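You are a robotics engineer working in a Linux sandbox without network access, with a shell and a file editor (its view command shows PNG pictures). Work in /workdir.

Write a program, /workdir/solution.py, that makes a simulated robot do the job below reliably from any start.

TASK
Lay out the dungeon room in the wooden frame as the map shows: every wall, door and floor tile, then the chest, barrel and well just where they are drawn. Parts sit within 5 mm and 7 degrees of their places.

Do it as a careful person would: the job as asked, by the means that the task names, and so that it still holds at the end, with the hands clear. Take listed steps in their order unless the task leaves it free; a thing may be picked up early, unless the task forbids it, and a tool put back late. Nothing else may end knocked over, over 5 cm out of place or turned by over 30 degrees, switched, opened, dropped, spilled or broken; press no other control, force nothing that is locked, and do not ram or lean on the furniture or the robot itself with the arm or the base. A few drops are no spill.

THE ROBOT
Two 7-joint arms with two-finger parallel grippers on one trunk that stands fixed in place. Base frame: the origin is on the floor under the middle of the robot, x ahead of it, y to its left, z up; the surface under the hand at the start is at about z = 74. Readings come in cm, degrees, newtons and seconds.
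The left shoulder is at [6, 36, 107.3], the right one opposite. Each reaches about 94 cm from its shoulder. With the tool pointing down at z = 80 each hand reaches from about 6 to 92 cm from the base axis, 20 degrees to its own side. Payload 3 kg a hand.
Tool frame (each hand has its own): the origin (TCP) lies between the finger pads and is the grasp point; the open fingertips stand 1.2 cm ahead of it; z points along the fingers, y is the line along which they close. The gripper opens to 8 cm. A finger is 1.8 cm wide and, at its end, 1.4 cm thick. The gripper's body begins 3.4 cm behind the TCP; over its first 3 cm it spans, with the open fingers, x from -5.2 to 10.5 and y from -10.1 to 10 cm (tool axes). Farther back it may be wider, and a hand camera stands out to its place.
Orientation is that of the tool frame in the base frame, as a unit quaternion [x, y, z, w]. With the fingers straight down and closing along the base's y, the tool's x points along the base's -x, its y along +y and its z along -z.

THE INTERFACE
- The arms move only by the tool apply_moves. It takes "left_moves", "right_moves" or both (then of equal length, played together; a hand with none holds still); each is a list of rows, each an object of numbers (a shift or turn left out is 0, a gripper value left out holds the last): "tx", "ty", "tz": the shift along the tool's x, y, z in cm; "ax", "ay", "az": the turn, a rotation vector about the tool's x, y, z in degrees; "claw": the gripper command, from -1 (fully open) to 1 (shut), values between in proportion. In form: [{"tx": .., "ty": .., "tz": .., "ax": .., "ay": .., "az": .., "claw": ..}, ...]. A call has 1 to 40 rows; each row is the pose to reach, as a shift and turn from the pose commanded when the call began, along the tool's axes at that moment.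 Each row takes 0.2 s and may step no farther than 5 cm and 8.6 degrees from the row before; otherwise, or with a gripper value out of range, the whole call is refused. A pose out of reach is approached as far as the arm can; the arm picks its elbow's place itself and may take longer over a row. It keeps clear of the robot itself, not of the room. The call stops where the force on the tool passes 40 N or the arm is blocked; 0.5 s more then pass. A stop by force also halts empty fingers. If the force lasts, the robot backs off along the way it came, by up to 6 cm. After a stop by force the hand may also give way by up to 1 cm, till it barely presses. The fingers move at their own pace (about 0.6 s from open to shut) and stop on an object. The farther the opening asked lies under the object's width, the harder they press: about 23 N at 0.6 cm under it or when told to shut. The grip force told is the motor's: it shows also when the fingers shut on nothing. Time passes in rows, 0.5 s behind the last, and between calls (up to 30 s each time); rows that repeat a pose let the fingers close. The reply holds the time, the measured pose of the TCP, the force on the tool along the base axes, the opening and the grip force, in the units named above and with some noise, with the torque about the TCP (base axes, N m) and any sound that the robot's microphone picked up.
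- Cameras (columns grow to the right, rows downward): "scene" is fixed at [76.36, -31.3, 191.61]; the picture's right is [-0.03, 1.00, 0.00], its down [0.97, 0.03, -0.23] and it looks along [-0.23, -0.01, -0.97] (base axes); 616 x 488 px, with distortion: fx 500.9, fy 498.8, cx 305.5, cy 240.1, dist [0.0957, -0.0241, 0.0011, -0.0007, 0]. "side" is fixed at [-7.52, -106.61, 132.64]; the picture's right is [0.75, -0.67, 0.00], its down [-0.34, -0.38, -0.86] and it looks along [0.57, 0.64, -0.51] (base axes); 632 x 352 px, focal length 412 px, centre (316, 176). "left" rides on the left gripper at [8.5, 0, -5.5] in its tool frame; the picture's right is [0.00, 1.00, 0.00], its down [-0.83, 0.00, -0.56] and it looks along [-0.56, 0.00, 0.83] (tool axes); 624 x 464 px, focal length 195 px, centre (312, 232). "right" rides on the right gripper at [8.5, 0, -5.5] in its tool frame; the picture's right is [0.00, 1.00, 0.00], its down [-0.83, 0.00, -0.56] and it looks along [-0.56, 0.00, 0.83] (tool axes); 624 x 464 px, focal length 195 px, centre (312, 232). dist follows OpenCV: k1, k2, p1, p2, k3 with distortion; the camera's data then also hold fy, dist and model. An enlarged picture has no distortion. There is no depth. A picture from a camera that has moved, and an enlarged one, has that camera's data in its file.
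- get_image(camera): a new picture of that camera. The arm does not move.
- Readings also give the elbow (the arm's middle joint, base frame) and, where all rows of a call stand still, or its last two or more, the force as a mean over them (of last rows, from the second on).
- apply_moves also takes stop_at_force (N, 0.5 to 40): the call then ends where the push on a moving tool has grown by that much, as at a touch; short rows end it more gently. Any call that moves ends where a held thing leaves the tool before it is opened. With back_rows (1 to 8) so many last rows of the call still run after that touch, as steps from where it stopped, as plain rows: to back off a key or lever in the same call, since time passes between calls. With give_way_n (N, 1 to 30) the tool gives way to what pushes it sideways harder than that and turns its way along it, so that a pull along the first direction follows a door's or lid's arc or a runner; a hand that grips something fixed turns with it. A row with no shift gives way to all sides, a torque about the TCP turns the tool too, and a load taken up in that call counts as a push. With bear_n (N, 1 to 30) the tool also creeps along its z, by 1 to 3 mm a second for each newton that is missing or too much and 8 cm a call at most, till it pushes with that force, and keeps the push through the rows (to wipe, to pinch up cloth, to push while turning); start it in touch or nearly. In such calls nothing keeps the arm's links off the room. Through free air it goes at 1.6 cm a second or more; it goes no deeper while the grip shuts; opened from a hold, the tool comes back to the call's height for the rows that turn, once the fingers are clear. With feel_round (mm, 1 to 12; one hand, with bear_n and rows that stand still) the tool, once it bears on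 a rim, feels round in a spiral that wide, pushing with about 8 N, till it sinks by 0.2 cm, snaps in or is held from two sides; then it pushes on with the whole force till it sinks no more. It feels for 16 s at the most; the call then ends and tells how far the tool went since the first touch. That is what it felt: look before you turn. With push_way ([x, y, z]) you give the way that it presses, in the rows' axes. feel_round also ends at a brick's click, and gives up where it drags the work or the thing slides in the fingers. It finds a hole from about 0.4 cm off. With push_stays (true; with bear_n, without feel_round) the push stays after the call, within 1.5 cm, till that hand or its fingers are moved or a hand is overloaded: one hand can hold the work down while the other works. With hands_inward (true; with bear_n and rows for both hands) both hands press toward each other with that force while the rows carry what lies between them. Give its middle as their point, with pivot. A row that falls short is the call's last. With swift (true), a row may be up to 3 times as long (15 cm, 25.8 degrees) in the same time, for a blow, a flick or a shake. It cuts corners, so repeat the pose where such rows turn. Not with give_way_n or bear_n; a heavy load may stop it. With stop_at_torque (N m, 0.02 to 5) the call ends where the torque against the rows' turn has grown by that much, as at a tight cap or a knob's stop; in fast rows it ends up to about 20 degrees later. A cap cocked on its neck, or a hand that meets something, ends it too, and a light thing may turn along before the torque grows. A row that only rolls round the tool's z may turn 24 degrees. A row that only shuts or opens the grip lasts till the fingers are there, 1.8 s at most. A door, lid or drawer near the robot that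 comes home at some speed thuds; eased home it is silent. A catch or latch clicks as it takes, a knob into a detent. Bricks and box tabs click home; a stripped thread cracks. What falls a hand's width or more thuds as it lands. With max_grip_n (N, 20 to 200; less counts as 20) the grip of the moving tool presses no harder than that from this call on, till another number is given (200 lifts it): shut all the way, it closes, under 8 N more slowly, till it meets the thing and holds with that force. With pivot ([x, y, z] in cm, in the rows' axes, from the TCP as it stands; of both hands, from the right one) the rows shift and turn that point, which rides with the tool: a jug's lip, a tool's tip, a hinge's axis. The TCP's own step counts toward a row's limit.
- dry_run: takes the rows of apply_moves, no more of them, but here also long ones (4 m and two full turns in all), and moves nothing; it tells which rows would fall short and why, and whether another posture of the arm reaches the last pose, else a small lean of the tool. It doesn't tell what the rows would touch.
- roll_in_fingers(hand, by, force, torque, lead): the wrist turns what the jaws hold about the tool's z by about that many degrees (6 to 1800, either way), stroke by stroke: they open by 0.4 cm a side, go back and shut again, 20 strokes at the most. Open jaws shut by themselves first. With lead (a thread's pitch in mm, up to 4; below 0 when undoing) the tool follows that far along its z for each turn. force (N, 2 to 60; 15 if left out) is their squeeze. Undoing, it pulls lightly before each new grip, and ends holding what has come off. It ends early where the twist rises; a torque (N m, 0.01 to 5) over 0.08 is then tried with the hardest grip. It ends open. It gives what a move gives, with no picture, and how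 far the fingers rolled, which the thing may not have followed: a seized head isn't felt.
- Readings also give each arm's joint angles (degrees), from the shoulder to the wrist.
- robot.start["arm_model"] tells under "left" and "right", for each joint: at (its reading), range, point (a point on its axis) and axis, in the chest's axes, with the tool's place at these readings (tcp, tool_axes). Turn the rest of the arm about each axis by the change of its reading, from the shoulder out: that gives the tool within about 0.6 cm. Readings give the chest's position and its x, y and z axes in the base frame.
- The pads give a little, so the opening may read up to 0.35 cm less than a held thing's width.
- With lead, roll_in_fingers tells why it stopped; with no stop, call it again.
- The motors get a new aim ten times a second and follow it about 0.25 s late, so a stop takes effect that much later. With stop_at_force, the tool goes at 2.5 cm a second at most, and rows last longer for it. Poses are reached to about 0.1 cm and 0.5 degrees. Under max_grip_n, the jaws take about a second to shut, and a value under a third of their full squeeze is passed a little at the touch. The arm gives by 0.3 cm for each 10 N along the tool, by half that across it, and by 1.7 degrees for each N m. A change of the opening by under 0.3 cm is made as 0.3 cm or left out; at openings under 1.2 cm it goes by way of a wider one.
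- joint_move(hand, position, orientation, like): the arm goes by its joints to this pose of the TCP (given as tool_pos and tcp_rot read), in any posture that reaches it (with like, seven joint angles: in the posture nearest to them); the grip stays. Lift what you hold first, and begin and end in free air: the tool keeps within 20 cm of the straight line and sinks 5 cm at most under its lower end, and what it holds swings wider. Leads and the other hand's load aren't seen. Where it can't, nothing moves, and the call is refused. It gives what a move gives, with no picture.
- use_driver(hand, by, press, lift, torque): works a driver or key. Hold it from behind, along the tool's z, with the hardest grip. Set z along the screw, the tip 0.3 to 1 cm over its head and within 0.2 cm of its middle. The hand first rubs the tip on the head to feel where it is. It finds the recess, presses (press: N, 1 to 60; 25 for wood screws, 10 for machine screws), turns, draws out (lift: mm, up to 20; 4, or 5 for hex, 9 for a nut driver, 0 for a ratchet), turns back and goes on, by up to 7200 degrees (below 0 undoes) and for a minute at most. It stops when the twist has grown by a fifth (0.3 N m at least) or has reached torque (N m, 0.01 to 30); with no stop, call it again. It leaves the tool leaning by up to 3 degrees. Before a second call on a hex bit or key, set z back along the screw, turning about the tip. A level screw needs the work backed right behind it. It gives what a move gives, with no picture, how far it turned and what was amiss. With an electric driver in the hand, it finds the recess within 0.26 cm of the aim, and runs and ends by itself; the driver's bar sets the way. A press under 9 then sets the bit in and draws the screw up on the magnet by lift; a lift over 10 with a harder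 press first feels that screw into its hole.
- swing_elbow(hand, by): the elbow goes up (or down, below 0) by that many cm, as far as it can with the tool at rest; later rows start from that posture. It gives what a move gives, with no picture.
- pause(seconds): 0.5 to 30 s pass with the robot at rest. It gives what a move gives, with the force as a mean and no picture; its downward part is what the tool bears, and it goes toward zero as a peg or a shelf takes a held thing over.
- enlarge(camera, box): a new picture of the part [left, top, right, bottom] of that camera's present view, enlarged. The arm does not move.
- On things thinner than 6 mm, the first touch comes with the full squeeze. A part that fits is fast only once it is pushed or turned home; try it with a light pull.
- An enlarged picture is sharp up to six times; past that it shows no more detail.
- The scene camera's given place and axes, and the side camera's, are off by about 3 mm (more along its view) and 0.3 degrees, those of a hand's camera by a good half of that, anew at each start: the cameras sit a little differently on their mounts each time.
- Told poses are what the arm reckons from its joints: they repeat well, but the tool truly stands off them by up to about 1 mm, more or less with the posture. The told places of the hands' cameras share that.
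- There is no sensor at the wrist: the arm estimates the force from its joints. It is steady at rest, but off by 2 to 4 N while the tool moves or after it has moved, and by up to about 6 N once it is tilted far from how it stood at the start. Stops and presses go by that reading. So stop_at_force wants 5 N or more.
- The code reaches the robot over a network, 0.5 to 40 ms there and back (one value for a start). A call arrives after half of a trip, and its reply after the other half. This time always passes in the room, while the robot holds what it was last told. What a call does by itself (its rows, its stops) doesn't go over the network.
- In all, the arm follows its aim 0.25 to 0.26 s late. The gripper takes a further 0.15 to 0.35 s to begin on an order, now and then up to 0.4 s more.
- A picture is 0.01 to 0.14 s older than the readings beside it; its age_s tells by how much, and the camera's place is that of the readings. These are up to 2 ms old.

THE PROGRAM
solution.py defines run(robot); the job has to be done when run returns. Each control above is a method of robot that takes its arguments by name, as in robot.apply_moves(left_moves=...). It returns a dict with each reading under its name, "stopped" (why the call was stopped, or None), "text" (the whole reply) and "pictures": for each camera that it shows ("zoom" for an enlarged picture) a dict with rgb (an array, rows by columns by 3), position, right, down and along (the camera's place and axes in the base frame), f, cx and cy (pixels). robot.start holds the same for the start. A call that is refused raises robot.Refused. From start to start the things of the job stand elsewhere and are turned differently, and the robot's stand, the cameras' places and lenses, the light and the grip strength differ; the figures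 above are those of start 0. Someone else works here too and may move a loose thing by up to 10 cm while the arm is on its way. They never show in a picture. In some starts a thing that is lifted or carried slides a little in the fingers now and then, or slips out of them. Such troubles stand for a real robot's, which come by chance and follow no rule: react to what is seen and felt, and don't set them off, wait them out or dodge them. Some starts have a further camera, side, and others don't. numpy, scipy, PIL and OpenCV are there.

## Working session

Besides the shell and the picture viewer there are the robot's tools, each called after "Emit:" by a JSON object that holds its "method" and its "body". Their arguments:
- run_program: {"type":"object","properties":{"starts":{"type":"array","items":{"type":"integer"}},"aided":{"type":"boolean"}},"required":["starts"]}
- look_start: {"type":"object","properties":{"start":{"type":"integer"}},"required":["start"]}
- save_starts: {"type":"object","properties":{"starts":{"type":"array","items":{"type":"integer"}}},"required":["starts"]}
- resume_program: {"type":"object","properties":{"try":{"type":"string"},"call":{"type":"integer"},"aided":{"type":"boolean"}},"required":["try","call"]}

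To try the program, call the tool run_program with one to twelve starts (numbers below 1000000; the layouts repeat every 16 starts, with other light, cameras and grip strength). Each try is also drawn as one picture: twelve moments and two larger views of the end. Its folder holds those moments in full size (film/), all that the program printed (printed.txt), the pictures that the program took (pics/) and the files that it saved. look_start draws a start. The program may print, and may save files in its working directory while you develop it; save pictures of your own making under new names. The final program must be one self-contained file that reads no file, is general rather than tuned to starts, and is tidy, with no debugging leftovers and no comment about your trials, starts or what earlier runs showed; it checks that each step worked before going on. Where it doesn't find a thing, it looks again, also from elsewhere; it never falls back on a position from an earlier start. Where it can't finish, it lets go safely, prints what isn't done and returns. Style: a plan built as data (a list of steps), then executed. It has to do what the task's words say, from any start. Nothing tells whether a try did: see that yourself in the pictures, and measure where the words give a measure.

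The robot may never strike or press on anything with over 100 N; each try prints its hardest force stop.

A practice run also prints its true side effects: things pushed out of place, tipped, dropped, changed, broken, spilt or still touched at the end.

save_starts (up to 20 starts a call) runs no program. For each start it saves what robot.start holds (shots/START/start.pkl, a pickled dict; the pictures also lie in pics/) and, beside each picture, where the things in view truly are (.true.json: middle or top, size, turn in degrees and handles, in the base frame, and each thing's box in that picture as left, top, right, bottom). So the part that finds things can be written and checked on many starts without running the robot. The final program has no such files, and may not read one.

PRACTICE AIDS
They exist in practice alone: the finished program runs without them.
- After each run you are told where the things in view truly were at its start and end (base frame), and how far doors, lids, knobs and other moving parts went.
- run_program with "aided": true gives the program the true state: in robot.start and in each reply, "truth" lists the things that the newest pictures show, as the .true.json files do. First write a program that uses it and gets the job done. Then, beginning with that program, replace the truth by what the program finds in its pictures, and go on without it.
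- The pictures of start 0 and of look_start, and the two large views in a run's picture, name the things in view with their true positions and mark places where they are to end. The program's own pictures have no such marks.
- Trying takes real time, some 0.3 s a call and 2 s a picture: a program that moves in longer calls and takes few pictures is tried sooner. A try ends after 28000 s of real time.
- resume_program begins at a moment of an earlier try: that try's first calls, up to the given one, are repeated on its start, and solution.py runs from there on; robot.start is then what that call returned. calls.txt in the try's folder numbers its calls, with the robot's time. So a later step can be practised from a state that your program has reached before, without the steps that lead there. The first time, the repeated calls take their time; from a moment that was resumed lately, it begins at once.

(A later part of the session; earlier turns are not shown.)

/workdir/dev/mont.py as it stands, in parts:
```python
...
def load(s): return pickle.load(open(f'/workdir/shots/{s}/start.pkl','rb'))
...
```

View /workdir/dev/m0.png

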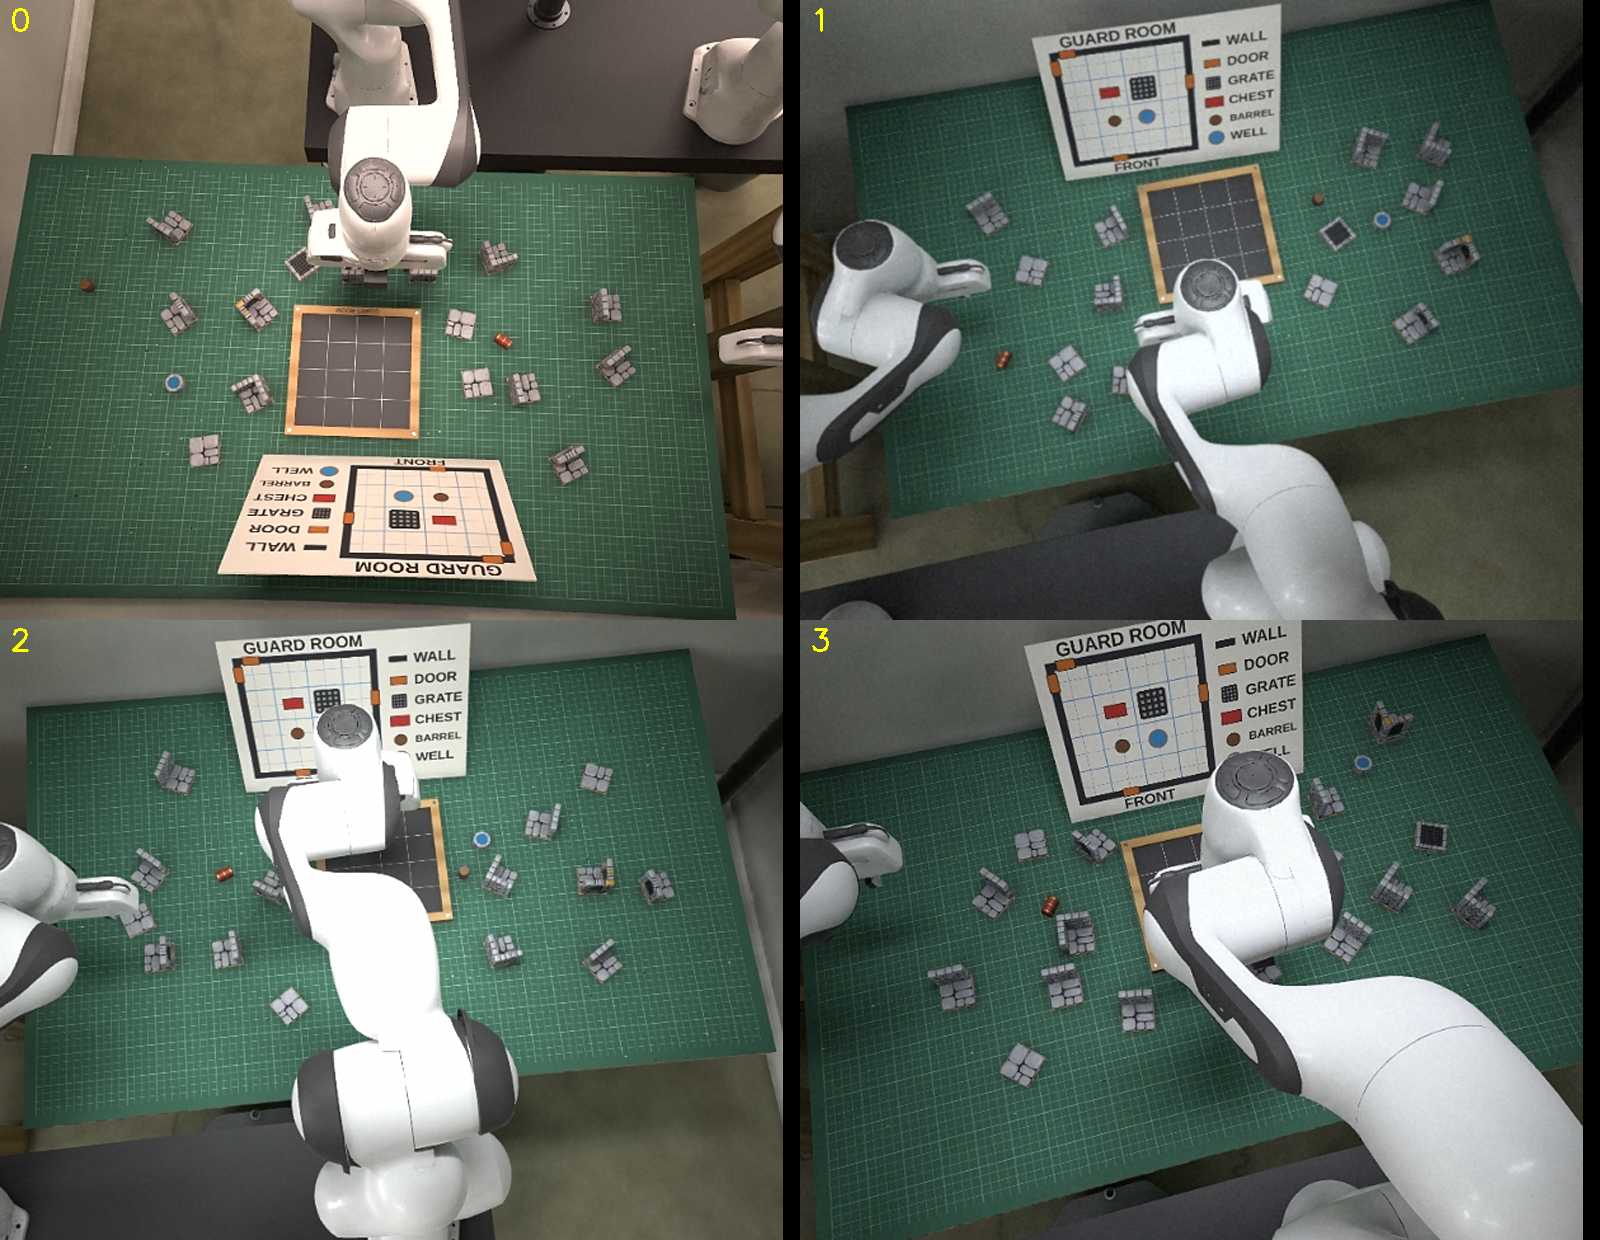

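View /workdir/dev/m1.png

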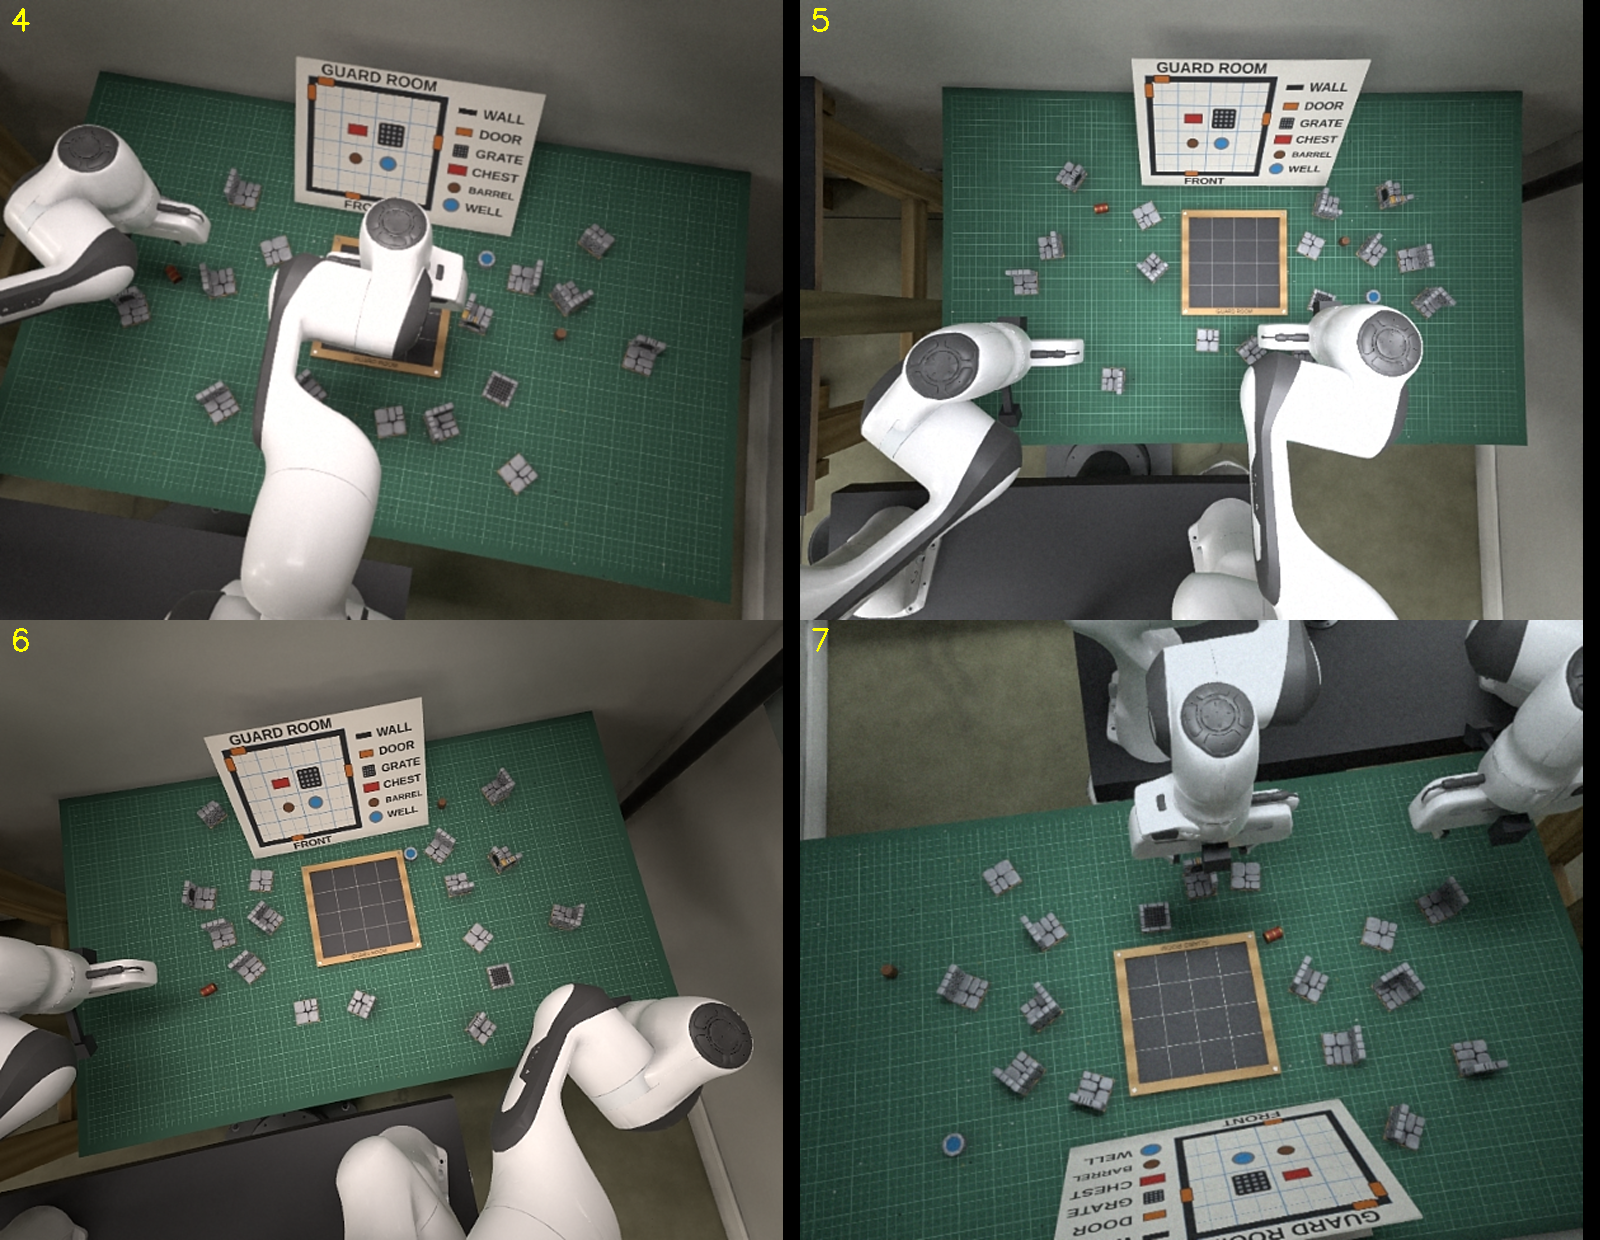

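View /workdir/dev/m2.png

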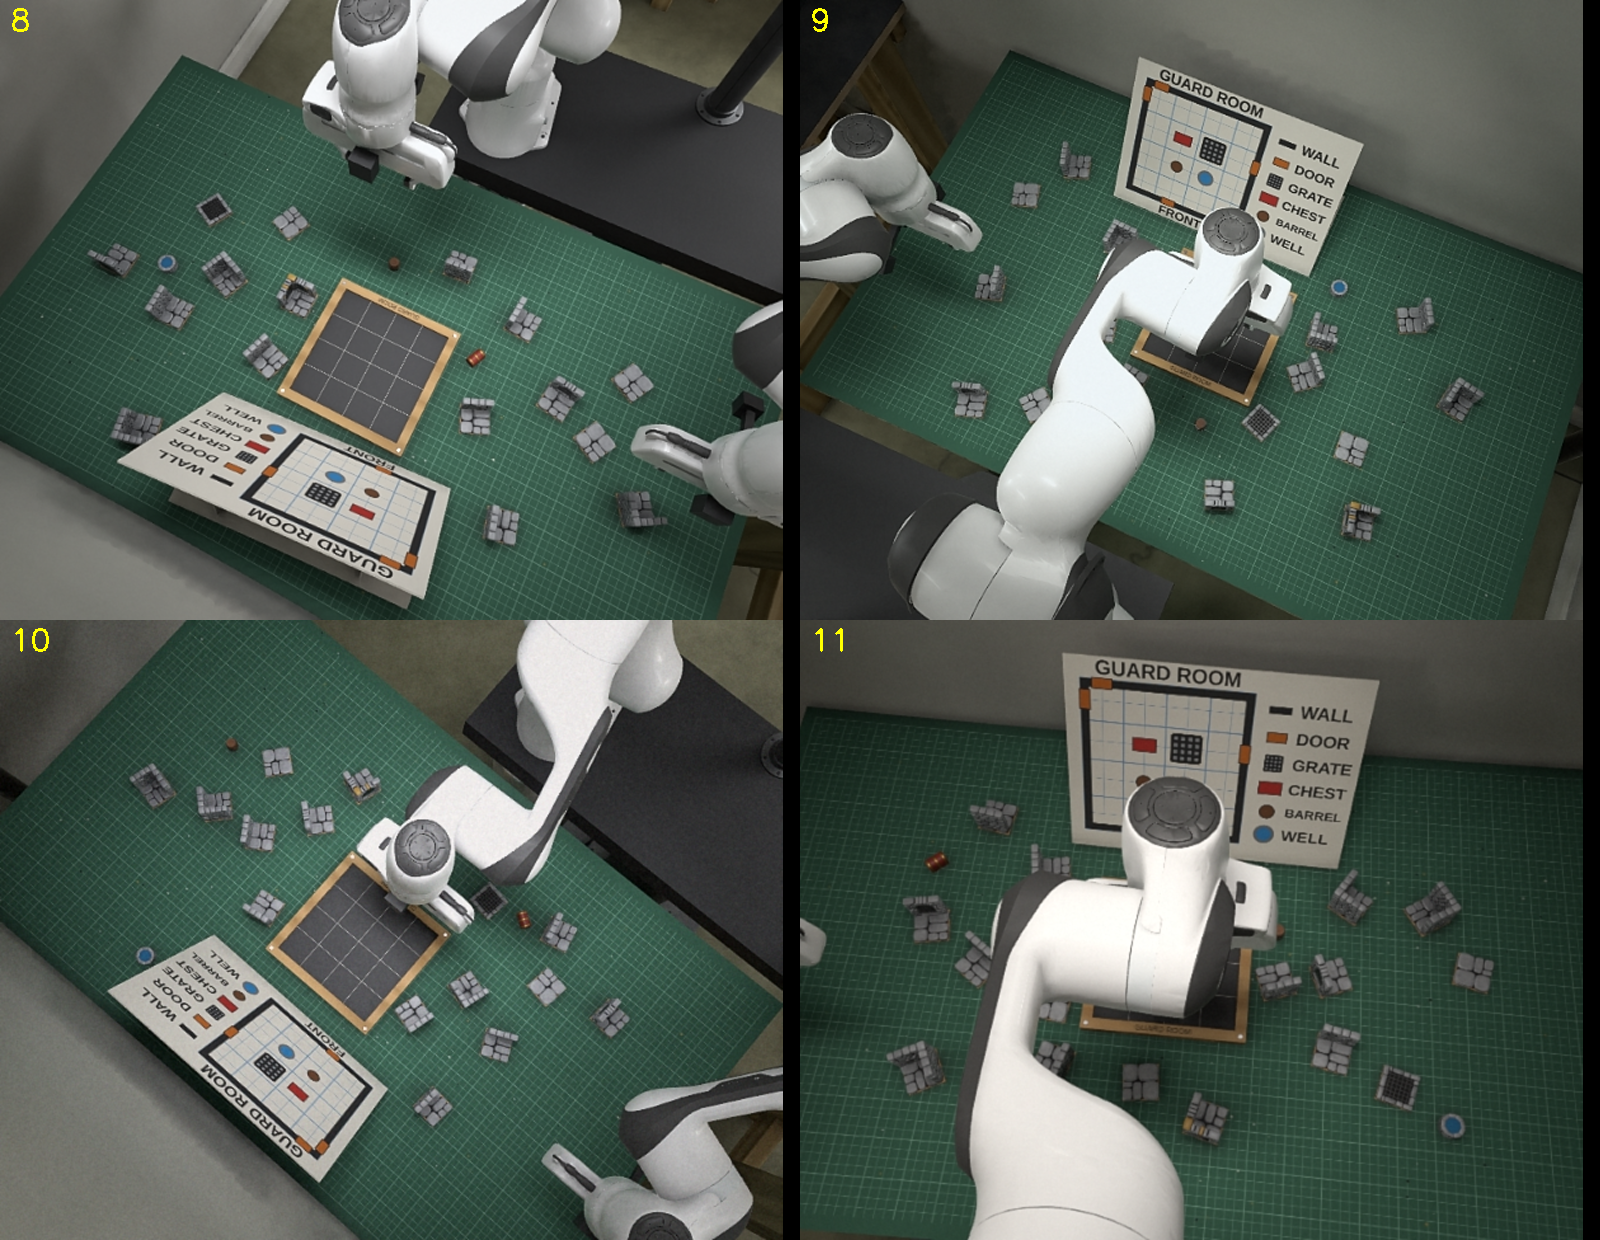

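View /workdir/dev/m3.png

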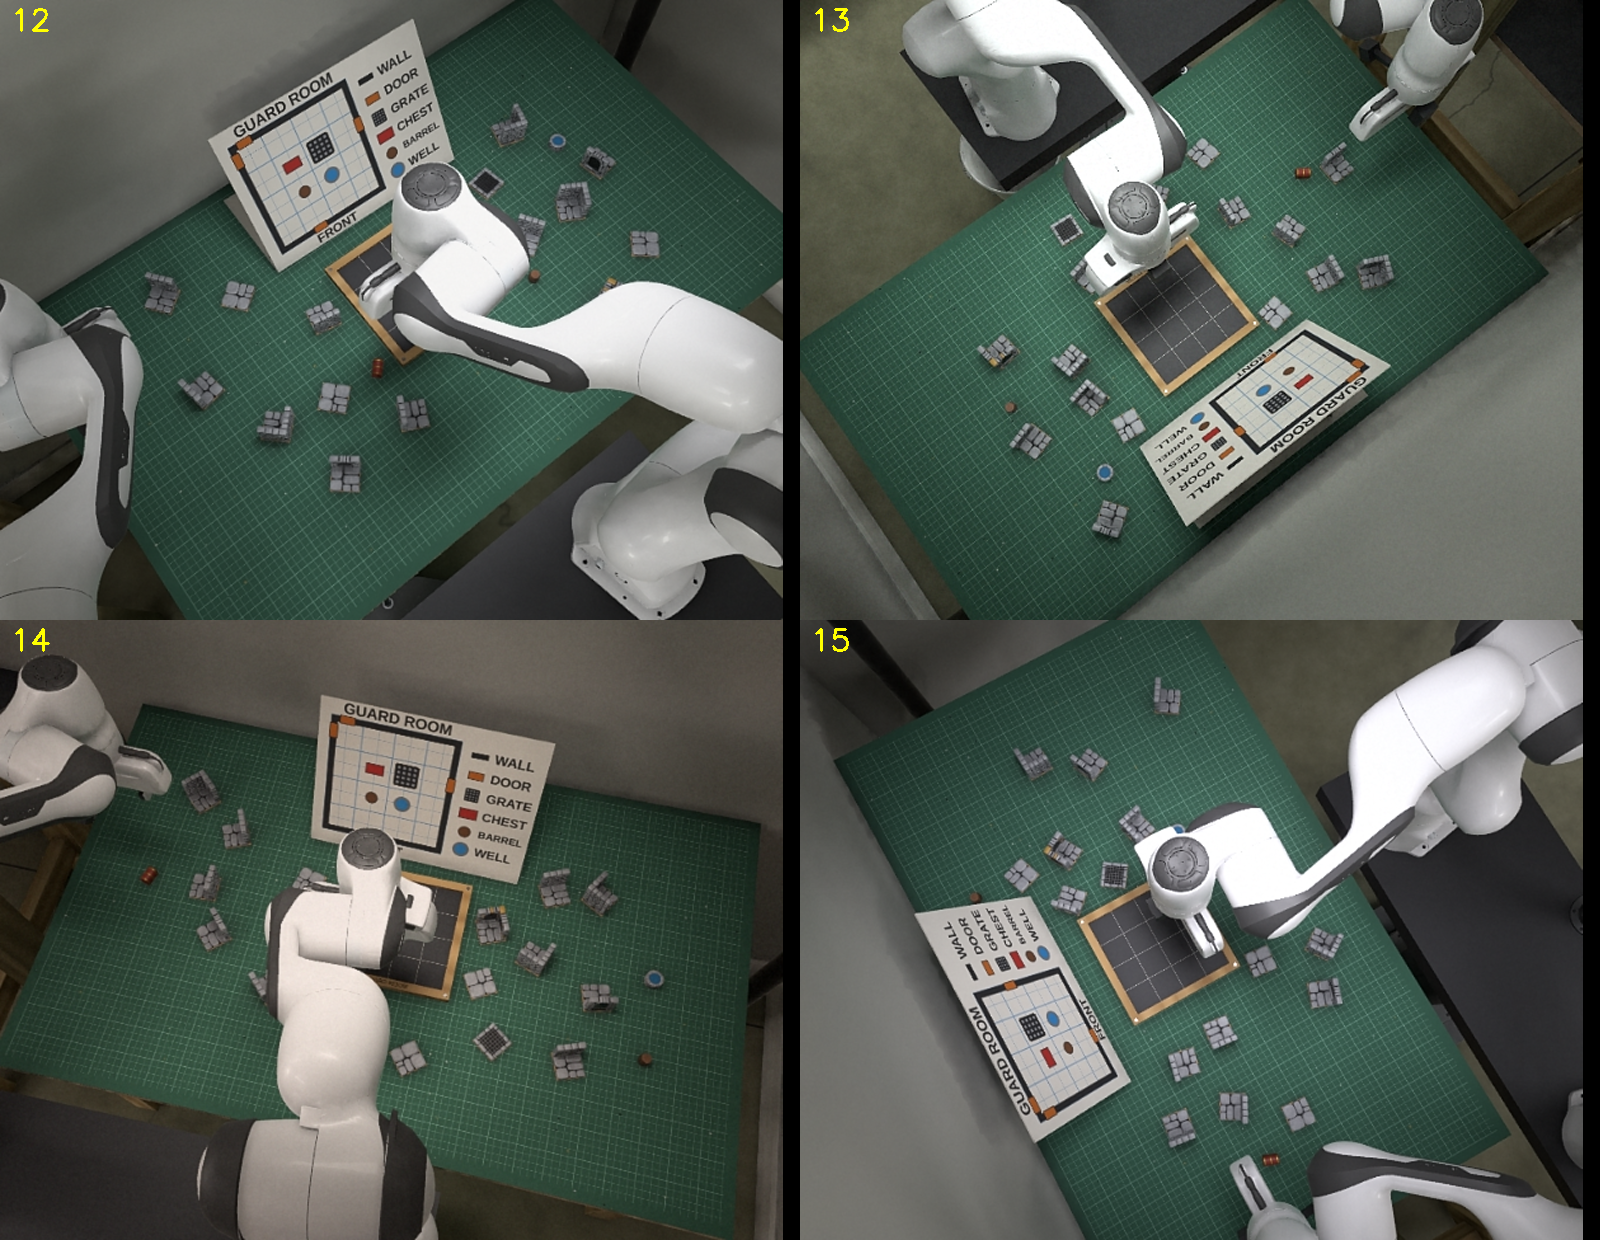

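```bash
cd /workdir; cat > dev/stats.py <<'E'
import json,glob,numpy as np
allp=[]
for s in range(16):
    T={}
    for f in glob.glob(f'shots/{s}/pics/*.true.json'):
        for t in json.load(open(f))['things']:
            T[(t['name'],tuple(t.get('centre',t.get('top',[0]))))]=t
    P=np.array([k[1] for k in T])
    D=np.linalg.norm(P[:,None,:2]-P[None,:,:2],axis=2)+np.eye(len(P))*99
    print(s,len(T),'x',P[:,0].min(),P[:,0].max(),'y',P[:,1].min(),P[:,1].max(),'mind',D.min().round(1),'z',P[:,2].min(), 'maxr',np.hypot(P[:,0]-6,P[:,1]+36).max().round(1),'minr',np.hypot(P[:,0]-6,P[:,1]+36).min().round(1), sorted(set(k[0] for k in T)) if s<2 else '')
E
python3 dev/stats.py
cat > solution.py <<'E'
import numpy as np, pickle
from scipy.spatial.transform import Rotation as Rot, Slerp

class Arm:
    def __init__(s, robot, hand):
        s.r, s.h = robot, hand
        s.p = np.array(robot.start[hand+'_tool_pos'], float)
        s.R = Rot.from_quat(robot.start[hand+'_tcp_rot'])
    def go(s, p, R, claw=None, step=4.5, **kw):
        p = np.array(p, float)
        rv = (s.R.inv()*R).as_rotvec(degrees=True)
        d = s.R.inv().apply(p-s.p)
        n = int(max(1, np.ceil(np.linalg.norm(d)/step), np.ceil(np.linalg.norm(rv)/8)))
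        rows = []
        for i in range(1, n+1):
            t = i/n
            row = dict(zip(('tx','ty','tz','ax','ay','az'), map(float, np.r_[d*t, rv*t])))
            if claw is not None: row['claw'] = claw
            rows.append(row)
        rep = s.r.apply_moves(**{s.h+'_moves': rows}, **kw)
        s.p, s.R = p, R
        return rep

def down(yaw, pitch=0):
    return Rot.from_euler('z', yaw, degrees=True)*Rot.from_quat([0,1,0,0])*Rot.from_euler('y', pitch, degrees=True)

def run(robot):
    for t in robot.start['truth']: print(t)
    a = Arm(robot, 'right')
    rep = a.go([58,-34,99], down(0))
    print(rep['text'], rep.keys(), rep['pictures'].keys())
    rep = robot.get_image(camera='right')
    print(rep['text'], rep.keys(), rep['pictures'].keys())
    rep = robot.enlarge(camera='right', box=[200,200,420,380])
    print(rep['text'], {k:(v.shape if k=='rgb' else v) for k,v in rep['pictures']['zoom'].items()})
    rep = a.go([62,-34,97], down(0,-35))
    robot.get_image(camera='right')
    rep = a.go([62,-34,97], down(0,20))
    robot.get_image(camera='right')
    rep = a.go([55,-34,90], down(0,0))
    robot.get_image(camera='right')
    rep = a.go([50,-55,87], down(0,0))
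    robot.get_image(camera='right')
    robot.enlarge(camera='right', box=[212,80,412,230])
    rep = a.go([52,-70,87], down(0,0))
    robot.get_image(camera='right')
    robot.enlarge(camera='right', box=[212,80,412,230])
    rep = a.go([52,-12,87], down(0,0))
    robot.get_image(camera='right')
    robot.enlarge(camera='right', box=[212,80,412,230])
    rep=robot.get_image(camera='scene')
    print(rep['text'])
    rep=robot.enlarge(camera='scene', box=[160,340,440,470])
    print({k:(v.shape if k=='rgb' else v) for k,v in rep['pictures']['zoom'].items()})
    rep=robot.enlarge(camera='scene', box=[215,230,345,355])
    print({k:(v.shape if k=='rgb' else v) for k,v in rep['pictures']['zoom'].items()})
    for t in rep['truth']: print(t)
E
```

```text
0 16 x 30.6 76.6 y -73.1 11.0 mind 8.6 z 74.4 maxr 80.0 minr 26.1 ['blind corner tile', 'door wall tile', 'double door corner tile', 'flagstone tile', 'iron grate tile', 'straight wall tile']
1 16 x 37.2 77.2 y -83.3 3.4 mind 9.4 z 74.4 maxr 83.5 minr 35.8 ['blind corner tile', 'door wall tile', 'double door corner tile', 'flagstone tile', 'iron grate tile', 'straight wall tile']
2 16 x 36.4 82.4 y -87.1 8.2 mind 8.2 z 74.4 maxr 84.3 minr 33.9 
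3 16 x 39.9 84.3 y -73.9 10.3 mind 9.0 z 74.4 maxr 86.2 minr 39.3 
4 16 x 34.9 80.8 y -84.2 8.7 mind 9.1 z 74.4 maxr 84.0 minr 34.4 
5 16 x 39.6 85.7 y -80.9 10.0 mind 8.7 z 74.4 maxr 87.4 minr 40.3 
6 16 x 29.3 90.4 y -82.1 -1.9 mind 9.6 z 74.4 maxr 89.5 minr 32.2 
7 16 x 32.5 83.8 y -73.2 6.8 mind 8.2 z 74.4 maxr 82.7 minr 33.0 
8 16 x 37.1 88.5 y -87.3 12.1 mind 8.8 z 74.4 maxr 87.8 minr 31.5 
9 16 x 29.2 80.8 y -82.8 8.6 mind 8.7 z 74.4 maxr 83.9 minr 30.4 
10 16 x 30.7 74.9 y -83.9 6.3 mind 9.8 z 74.4 maxr 75.2 minr 25.1 
11 16 x 38.1 82.5 y -81.7 -0.5 mind 8.2 z 74.4 maxr 81.8 minr 33.1 
12 16 x 35.2 86.9 y -82.0 5.4 mind 11.1 z 74.4 maxr 89.3 minr 32.3 
13 16 x 33.3 85.1 y -74.5 8.6 mind 8.4 z 74.4 maxr 86.5 minr 28.5 
14 16 x 37.3 80.6 y -70.4 13.2 mind 8.7 z 74.4 maxr 89.4 minr 31.4 
15 16 x 32.8 78.5 y -81.9 5.3 mind 9.1 z 74.4 maxr 77.3 minr 30.7 
```

Emit:
{"method": "run_program", "body": {"starts": [0], "aided": true}}

```text
start 0: the program ran to its end; ended at 13 s after 21 calls; force stops 0; side effects: none; picture: runs/002_start0/film.png
truly, at the start (base frame, cm): flagstone tile middle [62.7, -14.5, 74.4], turned 11.0 degrees; iron grate tile middle [40.9, -48.1, 74.4], turned 131.0 degrees; flagstone tile middle [51.7, -17.5, 74.4], turned -11.0 degrees; flagstone tile middle [76.3, -63.0, 74.4], turned 100.0 degrees; straight wall tile middle [63.5, -5.9, 76.9], turned -167.0 degrees; double door corner tile middle [50.8, -55.4, 76.9], turned 133.0 degrees; blind corner tile middle [38.4, -10.9, 76.9], turned -160.0 degrees; straight wall tile middle [41.7, -37.6, 76.9], turned -90.0 degrees; straight wall tile middle [47.6, 9.8, 76.9], turned -176.0 degrees; door wall tile middle [52.0, -70.4, 76.9], turned 39.0 degrees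; straight wall tile middle [41.1, -25.0, 76.9], turned -88.0 degrees; straight wall tile middle [34.4, -73.1, 76.9], turned -121.0 degrees; straight wall tile middle [59.0, 11.0, 76.9], turned 130.0 degrees; blind corner tile middle [66.3, -54.9, 76.9], turned 29.0 degrees; door wall tile middle [76.6, 1.7, 76.9], turned 119.0 degrees; blind corner tile middle [30.6, -44.7, 76.9], turned -159.0 degrees
truly, at the end (base frame, cm): flagstone tile middle [62.7, -14.5, 74.4], turned 11.0 degrees; iron grate tile middle [40.9, -48.1, 74.4], turned 131.0 degrees; flagstone tile middle [51.7, -17.5, 74.4], turned -11.0 degrees; flagstone tile middle [76.3, -63.0, 74.4], turned 100.0 degrees; straight wall tile middle [63.5, -5.9, 76.9], turned -167.0 degrees; double door corner tile middle [50.8, -55.4, 76.9], turned 133.0 degrees; blind corner tile middle [38.4, -10.9, 76.9], turned -160.0 degrees; straight wall tile middle [41.7, -37.6, 76.9], turned -90.0 degrees; straight wall tile middle [47.6, 9.8, 76.9], turned -176.0 degrees; door wall tile middle [52.0, -70.4, 76.9], turned 39.0 degrees; straight wall tile middle [41.1, -25.0, 76.9], turned -88.0 degrees; straight wall tile middle [34.4, -73.1, 76.9], turned -121.0 degrees; straight wall tile middle [59.0, 11.0, 76.9], turned 130.0 degrees; blind corner tile middle [66.3, -54.9, 76.9], turned 29.0 degrees; door wall tile middle [76.6, 1.7, 76.9], turned 119.0 degrees; blind corner tile middle [30.6, -44.7, 76.9], turned -159.0 degrees
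 0.093, 'rgb': (488, 616, 3)}
{'position': array([ 76.36, -31.3 , 191.61]), 'right': array([-0.0282,  0.9996,  0.    ]), 'down': array([ 0.9717,  0.0274, -0.2346]), 'along': array([-0.2345, -0.0066, -0.9721]), 'f': 1957.1, 'cx': 406.9, 'cy': 39.4, 'age_s': 0.09, 'rgb': (488, 616, 3)}
{'name': 'flagstone tile', 'centre': [62.7, -14.5, 74.4], 'size': [5.1, 5.1, 0.9], 'yaw': 11.0, 'tilt': 0, 'foot_top_z': [74.0, 74.9]}
{'name': 'iron grate tile', 'centre': [40.9, -48.1, 74.4], 'size': [5.1, 5.1, 0.9], 'yaw': 131.0, 'tilt': 0, 'foot_top_z': [74.0, 74.9]}
{'name': 'flagstone tile', 'centre': [51.7, -17.5, 74.4], 'size': [5.1, 5.1, 0.9], 'yaw': -11.0, 'tilt': 0, 'foot_top_z': [74.0, 74.9]}
{'name': 'flagstone tile', 'centre': [76.3, -63.0, 74.4], 'size': [5.1, 5.1, 0.9], 'yaw': 100.0, 'tilt': 0, 'foot_top_z': [74.0, 74.9]}
{'name': 'straight wall tile', 'centre': [63.5, -5.9, 76.9], 'size': [5.1, 5.1, 5.9], 'yaw': -167.0, 'tilt': 0, 'foot_top_z': [74.0, 79.9]}
{'name': 'double door corner tile', 'centre': [50.8, -55.4, 76.9], 'size': [5.1, 5.1, 5.9], 'yaw': 133.0, 'tilt': 0, 'foot_top_z': [74.0, 79.9]}
{'name': 'blind corner tile', 'centre': [38.4, -10.9, 76.9], 'size': [5.1, 5.1, 5.9], 'yaw': -160.0, 'tilt': 0, 'foot_top_z': [74.0, 79.9]}
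{'name': 'straight wall tile', 'centre': [41.7, -37.6, 76.9], 'size': [5.1, 5.1, 5.9], 'yaw': -90.0, 'tilt': 0, 'foot_top_z': [74.0, 79.9]}
{'name': 'straight wall tile', 'centre': [47.6, 9.8, 76.9], 'size': [5.1, 5.1, 5.9], 'yaw': -176.0, 'tilt': 0, 'foot_top_z': [74.0, 79.9]}
{'name': 'door wall tile', 'centre': [52.0, -70.4, 76.9], 'size': [5.1, 5.1, 5.9], 'yaw': 39.0, 'tilt': 0, 'foot_top_z': [74.0, 79.9]}
{'name': 'straight wall tile', 'centre': [41.1, -25.0, 76.9], 'size': [5.1, 5.1, 5.9], 'yaw': -88.0, 'tilt': 0, 'foot_top_z': [74.0, 79.9]}
{'name': 'straight wall tile', 'centre': [34.4, -73.1, 76.9], 'size': [5.1, 5.1, 5.9], 'yaw': -121.0, 'tilt': 0, 'foot_top_z': [74.0, 79.9]}
{'name': 'straight wall tile', 'centre': [59.0, 11.0, 76.9], 'size': [5.1, 5.1, 5.9], 'yaw': 130.0, 'tilt': 0, 'foot_top_z': [74.0, 79.9]}
{'name': 'blind corner tile', 'centre': [66.3, -54.9, 76.9], 'size': [5.1, 5.1, 5.9], 'yaw': 29.0, 'tilt': 0, 'foot_top_z': [74.0, 79.9]}
{'name': 'door wall tile', 'centre': [76.6, 1.7, 76.9], 'size': [5.1, 5.1, 5.9], 'yaw': 119.0, 'tilt': 0, 'foot_top_z': [74.0, 79.9]}
{'name': 'blind corner tile', 'centre': [30.6, -44.7, 76.9], 'size': [5.1, 5.1, 5.9], 'yaw': -159.0, 'tilt': 0, 'foot_top_z': [74.0, 79.9]}
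```

```bash
cd /workdir; ls -R runs/002_start0; cat runs/002_start0/calls.txt; grep -v "^{'name" runs/002_start0/printed.txt | cut -c1-600
```

```text
runs/002_start0:
calls.txt
film
film.png
pics
printed.txt
solution.py

runs/002_start0/film:
00_0s.png
01_0s.png
02_5s.png
03_5s.png
04_5s.png
05_12s.png
06_12s.png
07_12s.png
08_12s.png
09_12s.png
10_13s.png
11_13s.png

runs/002_start0/pics:
000_left.json
000_left.png
000_right.json
000_right.png
000_scene.json
000_scene.png
000_side.json
000_side.png
002_right.json
002_right.png
003_zoom.json
003_zoom.png
005_right.json
005_right.png
008_right.json
008_right.png
010_right.json
010_right.png
012_right.json
012_right.png
013_zoom.json
013_zoom.png
015_right.json
015_right.png
016_zoom.json
016_zoom.png
019_right.json
019_right.png
020_zoom.json
020_zoom.png
021_scene.json
021_scene.png
022_zoom.json
022_zoom.png
023_zoom.json
023_zoom.png
1 1.2 s apply_moves
2 1.2 s get_image
3 1.3 s enlarge
4 3.0 s apply_moves
5 3.0 s get_image
6 5.2 s apply_moves
7 5.2 s get_image
8 6.4 s apply_moves
9 6.4 s get_image
10 7.9 s apply_moves
11 7.9 s get_image
12 7.9 s enlarge
13 9.3 s apply_moves
14 9.3 s get_image
15 9.3 s enlarge
16 12.4 s apply_moves
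17 12.4 s get_image
18 12.4 s enlarge
19 12.5 s get_image
20 12.5 s enlarge
21 12.5 s enlarge
clock: 1.2
left_tool_pos: [60.97, 22.4, 103.71]
left_tcp_rot: [0.0, 1.0, 0.0, 0.001]
left_ft_force: [-0.4, -0.4, -1.5]
left_wrist_torque: [-0.01, 0.02, 0.0]
left_opening: 7.99
left_finger_force: 0.1
left_joint angles: [8.7, 5.1, 5.3, 117.4, -0.6, 57.5, 14.3]
left_elbow: [16.72, 33.6, 138.0]
right_tool_pos: [58.03, -34.06, 98.97]
right_tcp_rot: [0.0, 1.0, 0.0, -0.002]
right_ft_force: [-2.3, 2.3, -1.5]
right_wrist_torque: [-0.35, -0.22, 0.14]
right_opening: 7.99
right_finger_force: 0.0
right_joint angles: [-1.9, 1.4, 4.0, 129.7, -0.2, 49.2, 2.2]
right_elbow: [15.01, -35.72, 138.71]
right joints allow a turn about the tool's z of: [110.0, -210.0]
chest position: [-0.01, -0.0, 107.3]
chest axes: [[1.0, 0.0, 0.0002], [0.0, 1.0, 0.0], [-0.0002, 0.0, 1.0]] dict_keys(['stopped', 'text', 'clock', 'left_tool_pos', 'left_tcp_rot', 'left_ft_force', 'left_wrist_torque', 'left_opening', 'left_finger_force', 'left_joint angles', 'left_elbow', 'right_tool_pos', 'right_tcp_rot', 'right_ft_force', 'right_wrist_torque', 'right_opening', 'right_finger_force', 'right_joint angles', 'right_elbow', "right joints allow a turn about the tool's z of", 'chest position', 'chest axes', 'truth', 'pictures']) dict_keys([])
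taken dict_keys(['stopped', 'text', 'taken', 'truth', 'pictures']) dict_keys(['right'])
2.58 times; it has an f, cx and cy of its own {'position': array([ 49.54, -34.02, 104.54]), 'right': array([-5.e-04,  1.e+00, -0.e+00]), 'down': array([8.287e-01, 4.000e-04, 5.597e-01]), 'along': array([ 5.597e-01,  3.000e-04, -8.287e-01]), 'f': 503.0, 'cx': 317.2, 'cy': 82.5, 'age_s': 0.086, 'rgb': (464, 624, 3)}
taken
{'position': array([ 76.36, -31.3 , 191.61]), 'right': array([-0.0282,  0.9996,  0.    ]), 'down': array([ 0.9717,  0.0274, -0.2346]), 'along': array([-0.2345, -0.0066, -0.9721]), 'f': 1114.5, 'cx': 319.6, 'cy': -55.7, 'age_s': 0.093, 'rgb': (488, 616, 3)}
{'position': array([ 76.36, -31.3 , 191.61]), 'right': array([-0.0282,  0.9996,  0.    ]), 'down': array([ 0.9717,  0.0274, -0.2346]), 'along': array([-0.2345, -0.0066, -0.9721]), 'f': 1957.1, 'cx': 406.9, 'cy': 39.4, 'age_s': 0.09, 'rgb': (488, 616, 3)}
```

View /workdir/runs/002_start0/film.png

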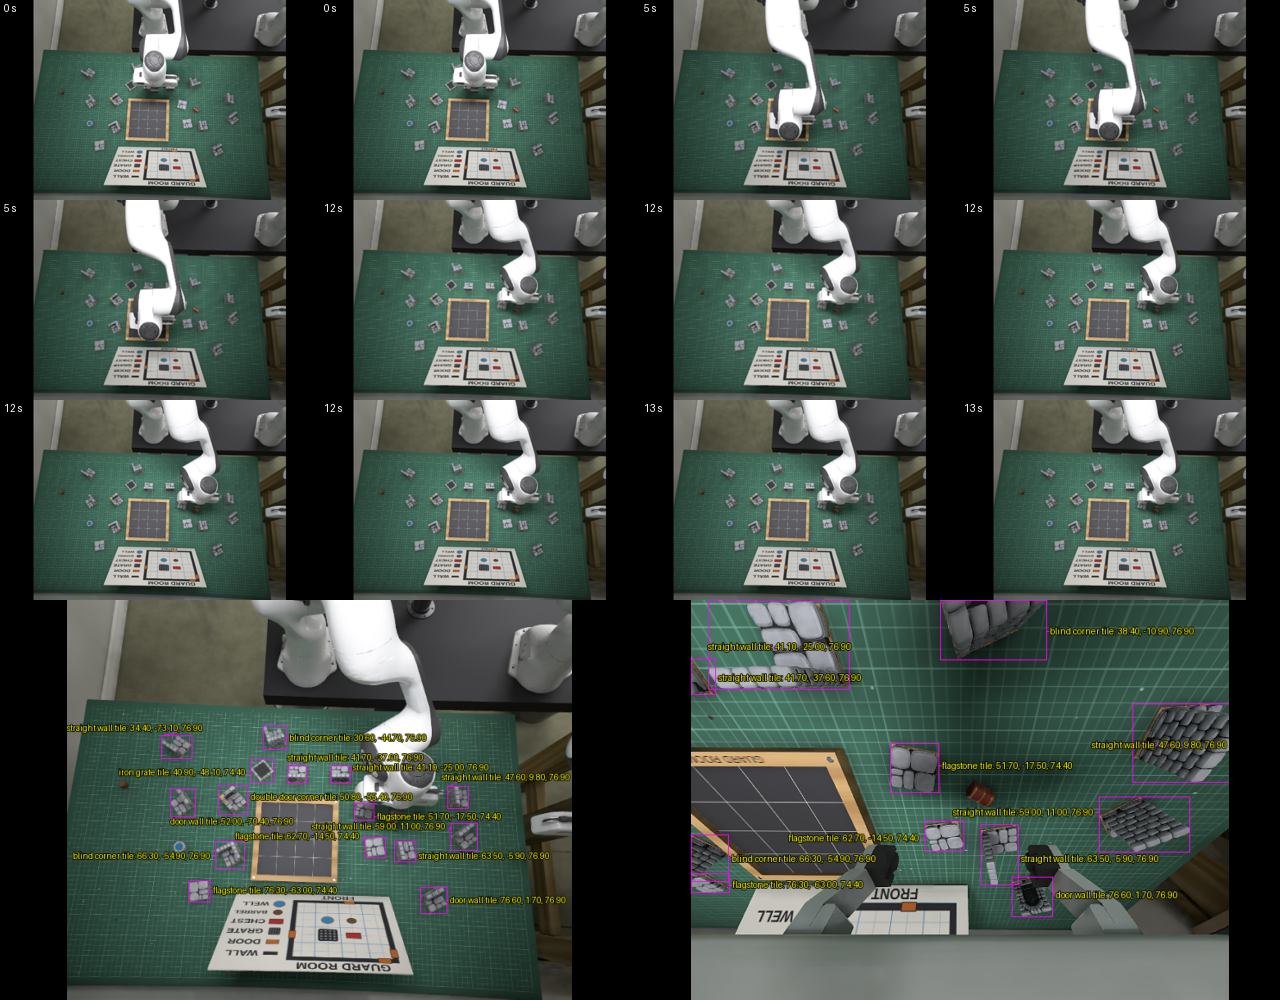

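```bash
cd /workdir; cat > dev/tile.py <<'E'
import sys,cv2,numpy as np
out=sys.argv[1]; cols=int(sys.argv[2]); sc=float(sys.argv[3]); fs=sys.argv[4:]
ims=[cv2.imread(f) for f in fs]
ims=[cv2.resize(i,None,fx=sc,fy=sc,interpolation=cv2.INTER_AREA if sc<1 else cv2.INTER_CUBIC) for i in ims]
H=max(i.shape[0] for i in ims);W=max(i.shape[1] for i in ims)
rows=(len(ims)+cols-1)//cols
M=np.zeros((H*rows,W*cols,3),np.uint8)
for k,(i,f) in enumerate(zip(ims,fs)):
    y,x=k//cols*H,k%cols*W
    M[y:y+i.shape[0],x:x+i.shape[1]]=i
    cv2.putText(M,f.split('/')[-1][:-4],(x+4,y+14),0,0.5,(0,255,255),1)
cv2.imwrite(out,M)
E
P=runs/002_start0/pics; python3 dev/tile.py dev/a.png 3 1 $P/003_zoom.png $P/005_right.png $P/008_right.png $P/010_right.png $P/022_zoom.png $P/023_zoom.png;  python3 dev/tile.py dev/b.png 3 1 $P/012_right.png $P/015_right.png $P/019_right.png $P/013_zoom.png $P/016_zoom.png $P/020_zoom.png
```

```text
(no output)
```

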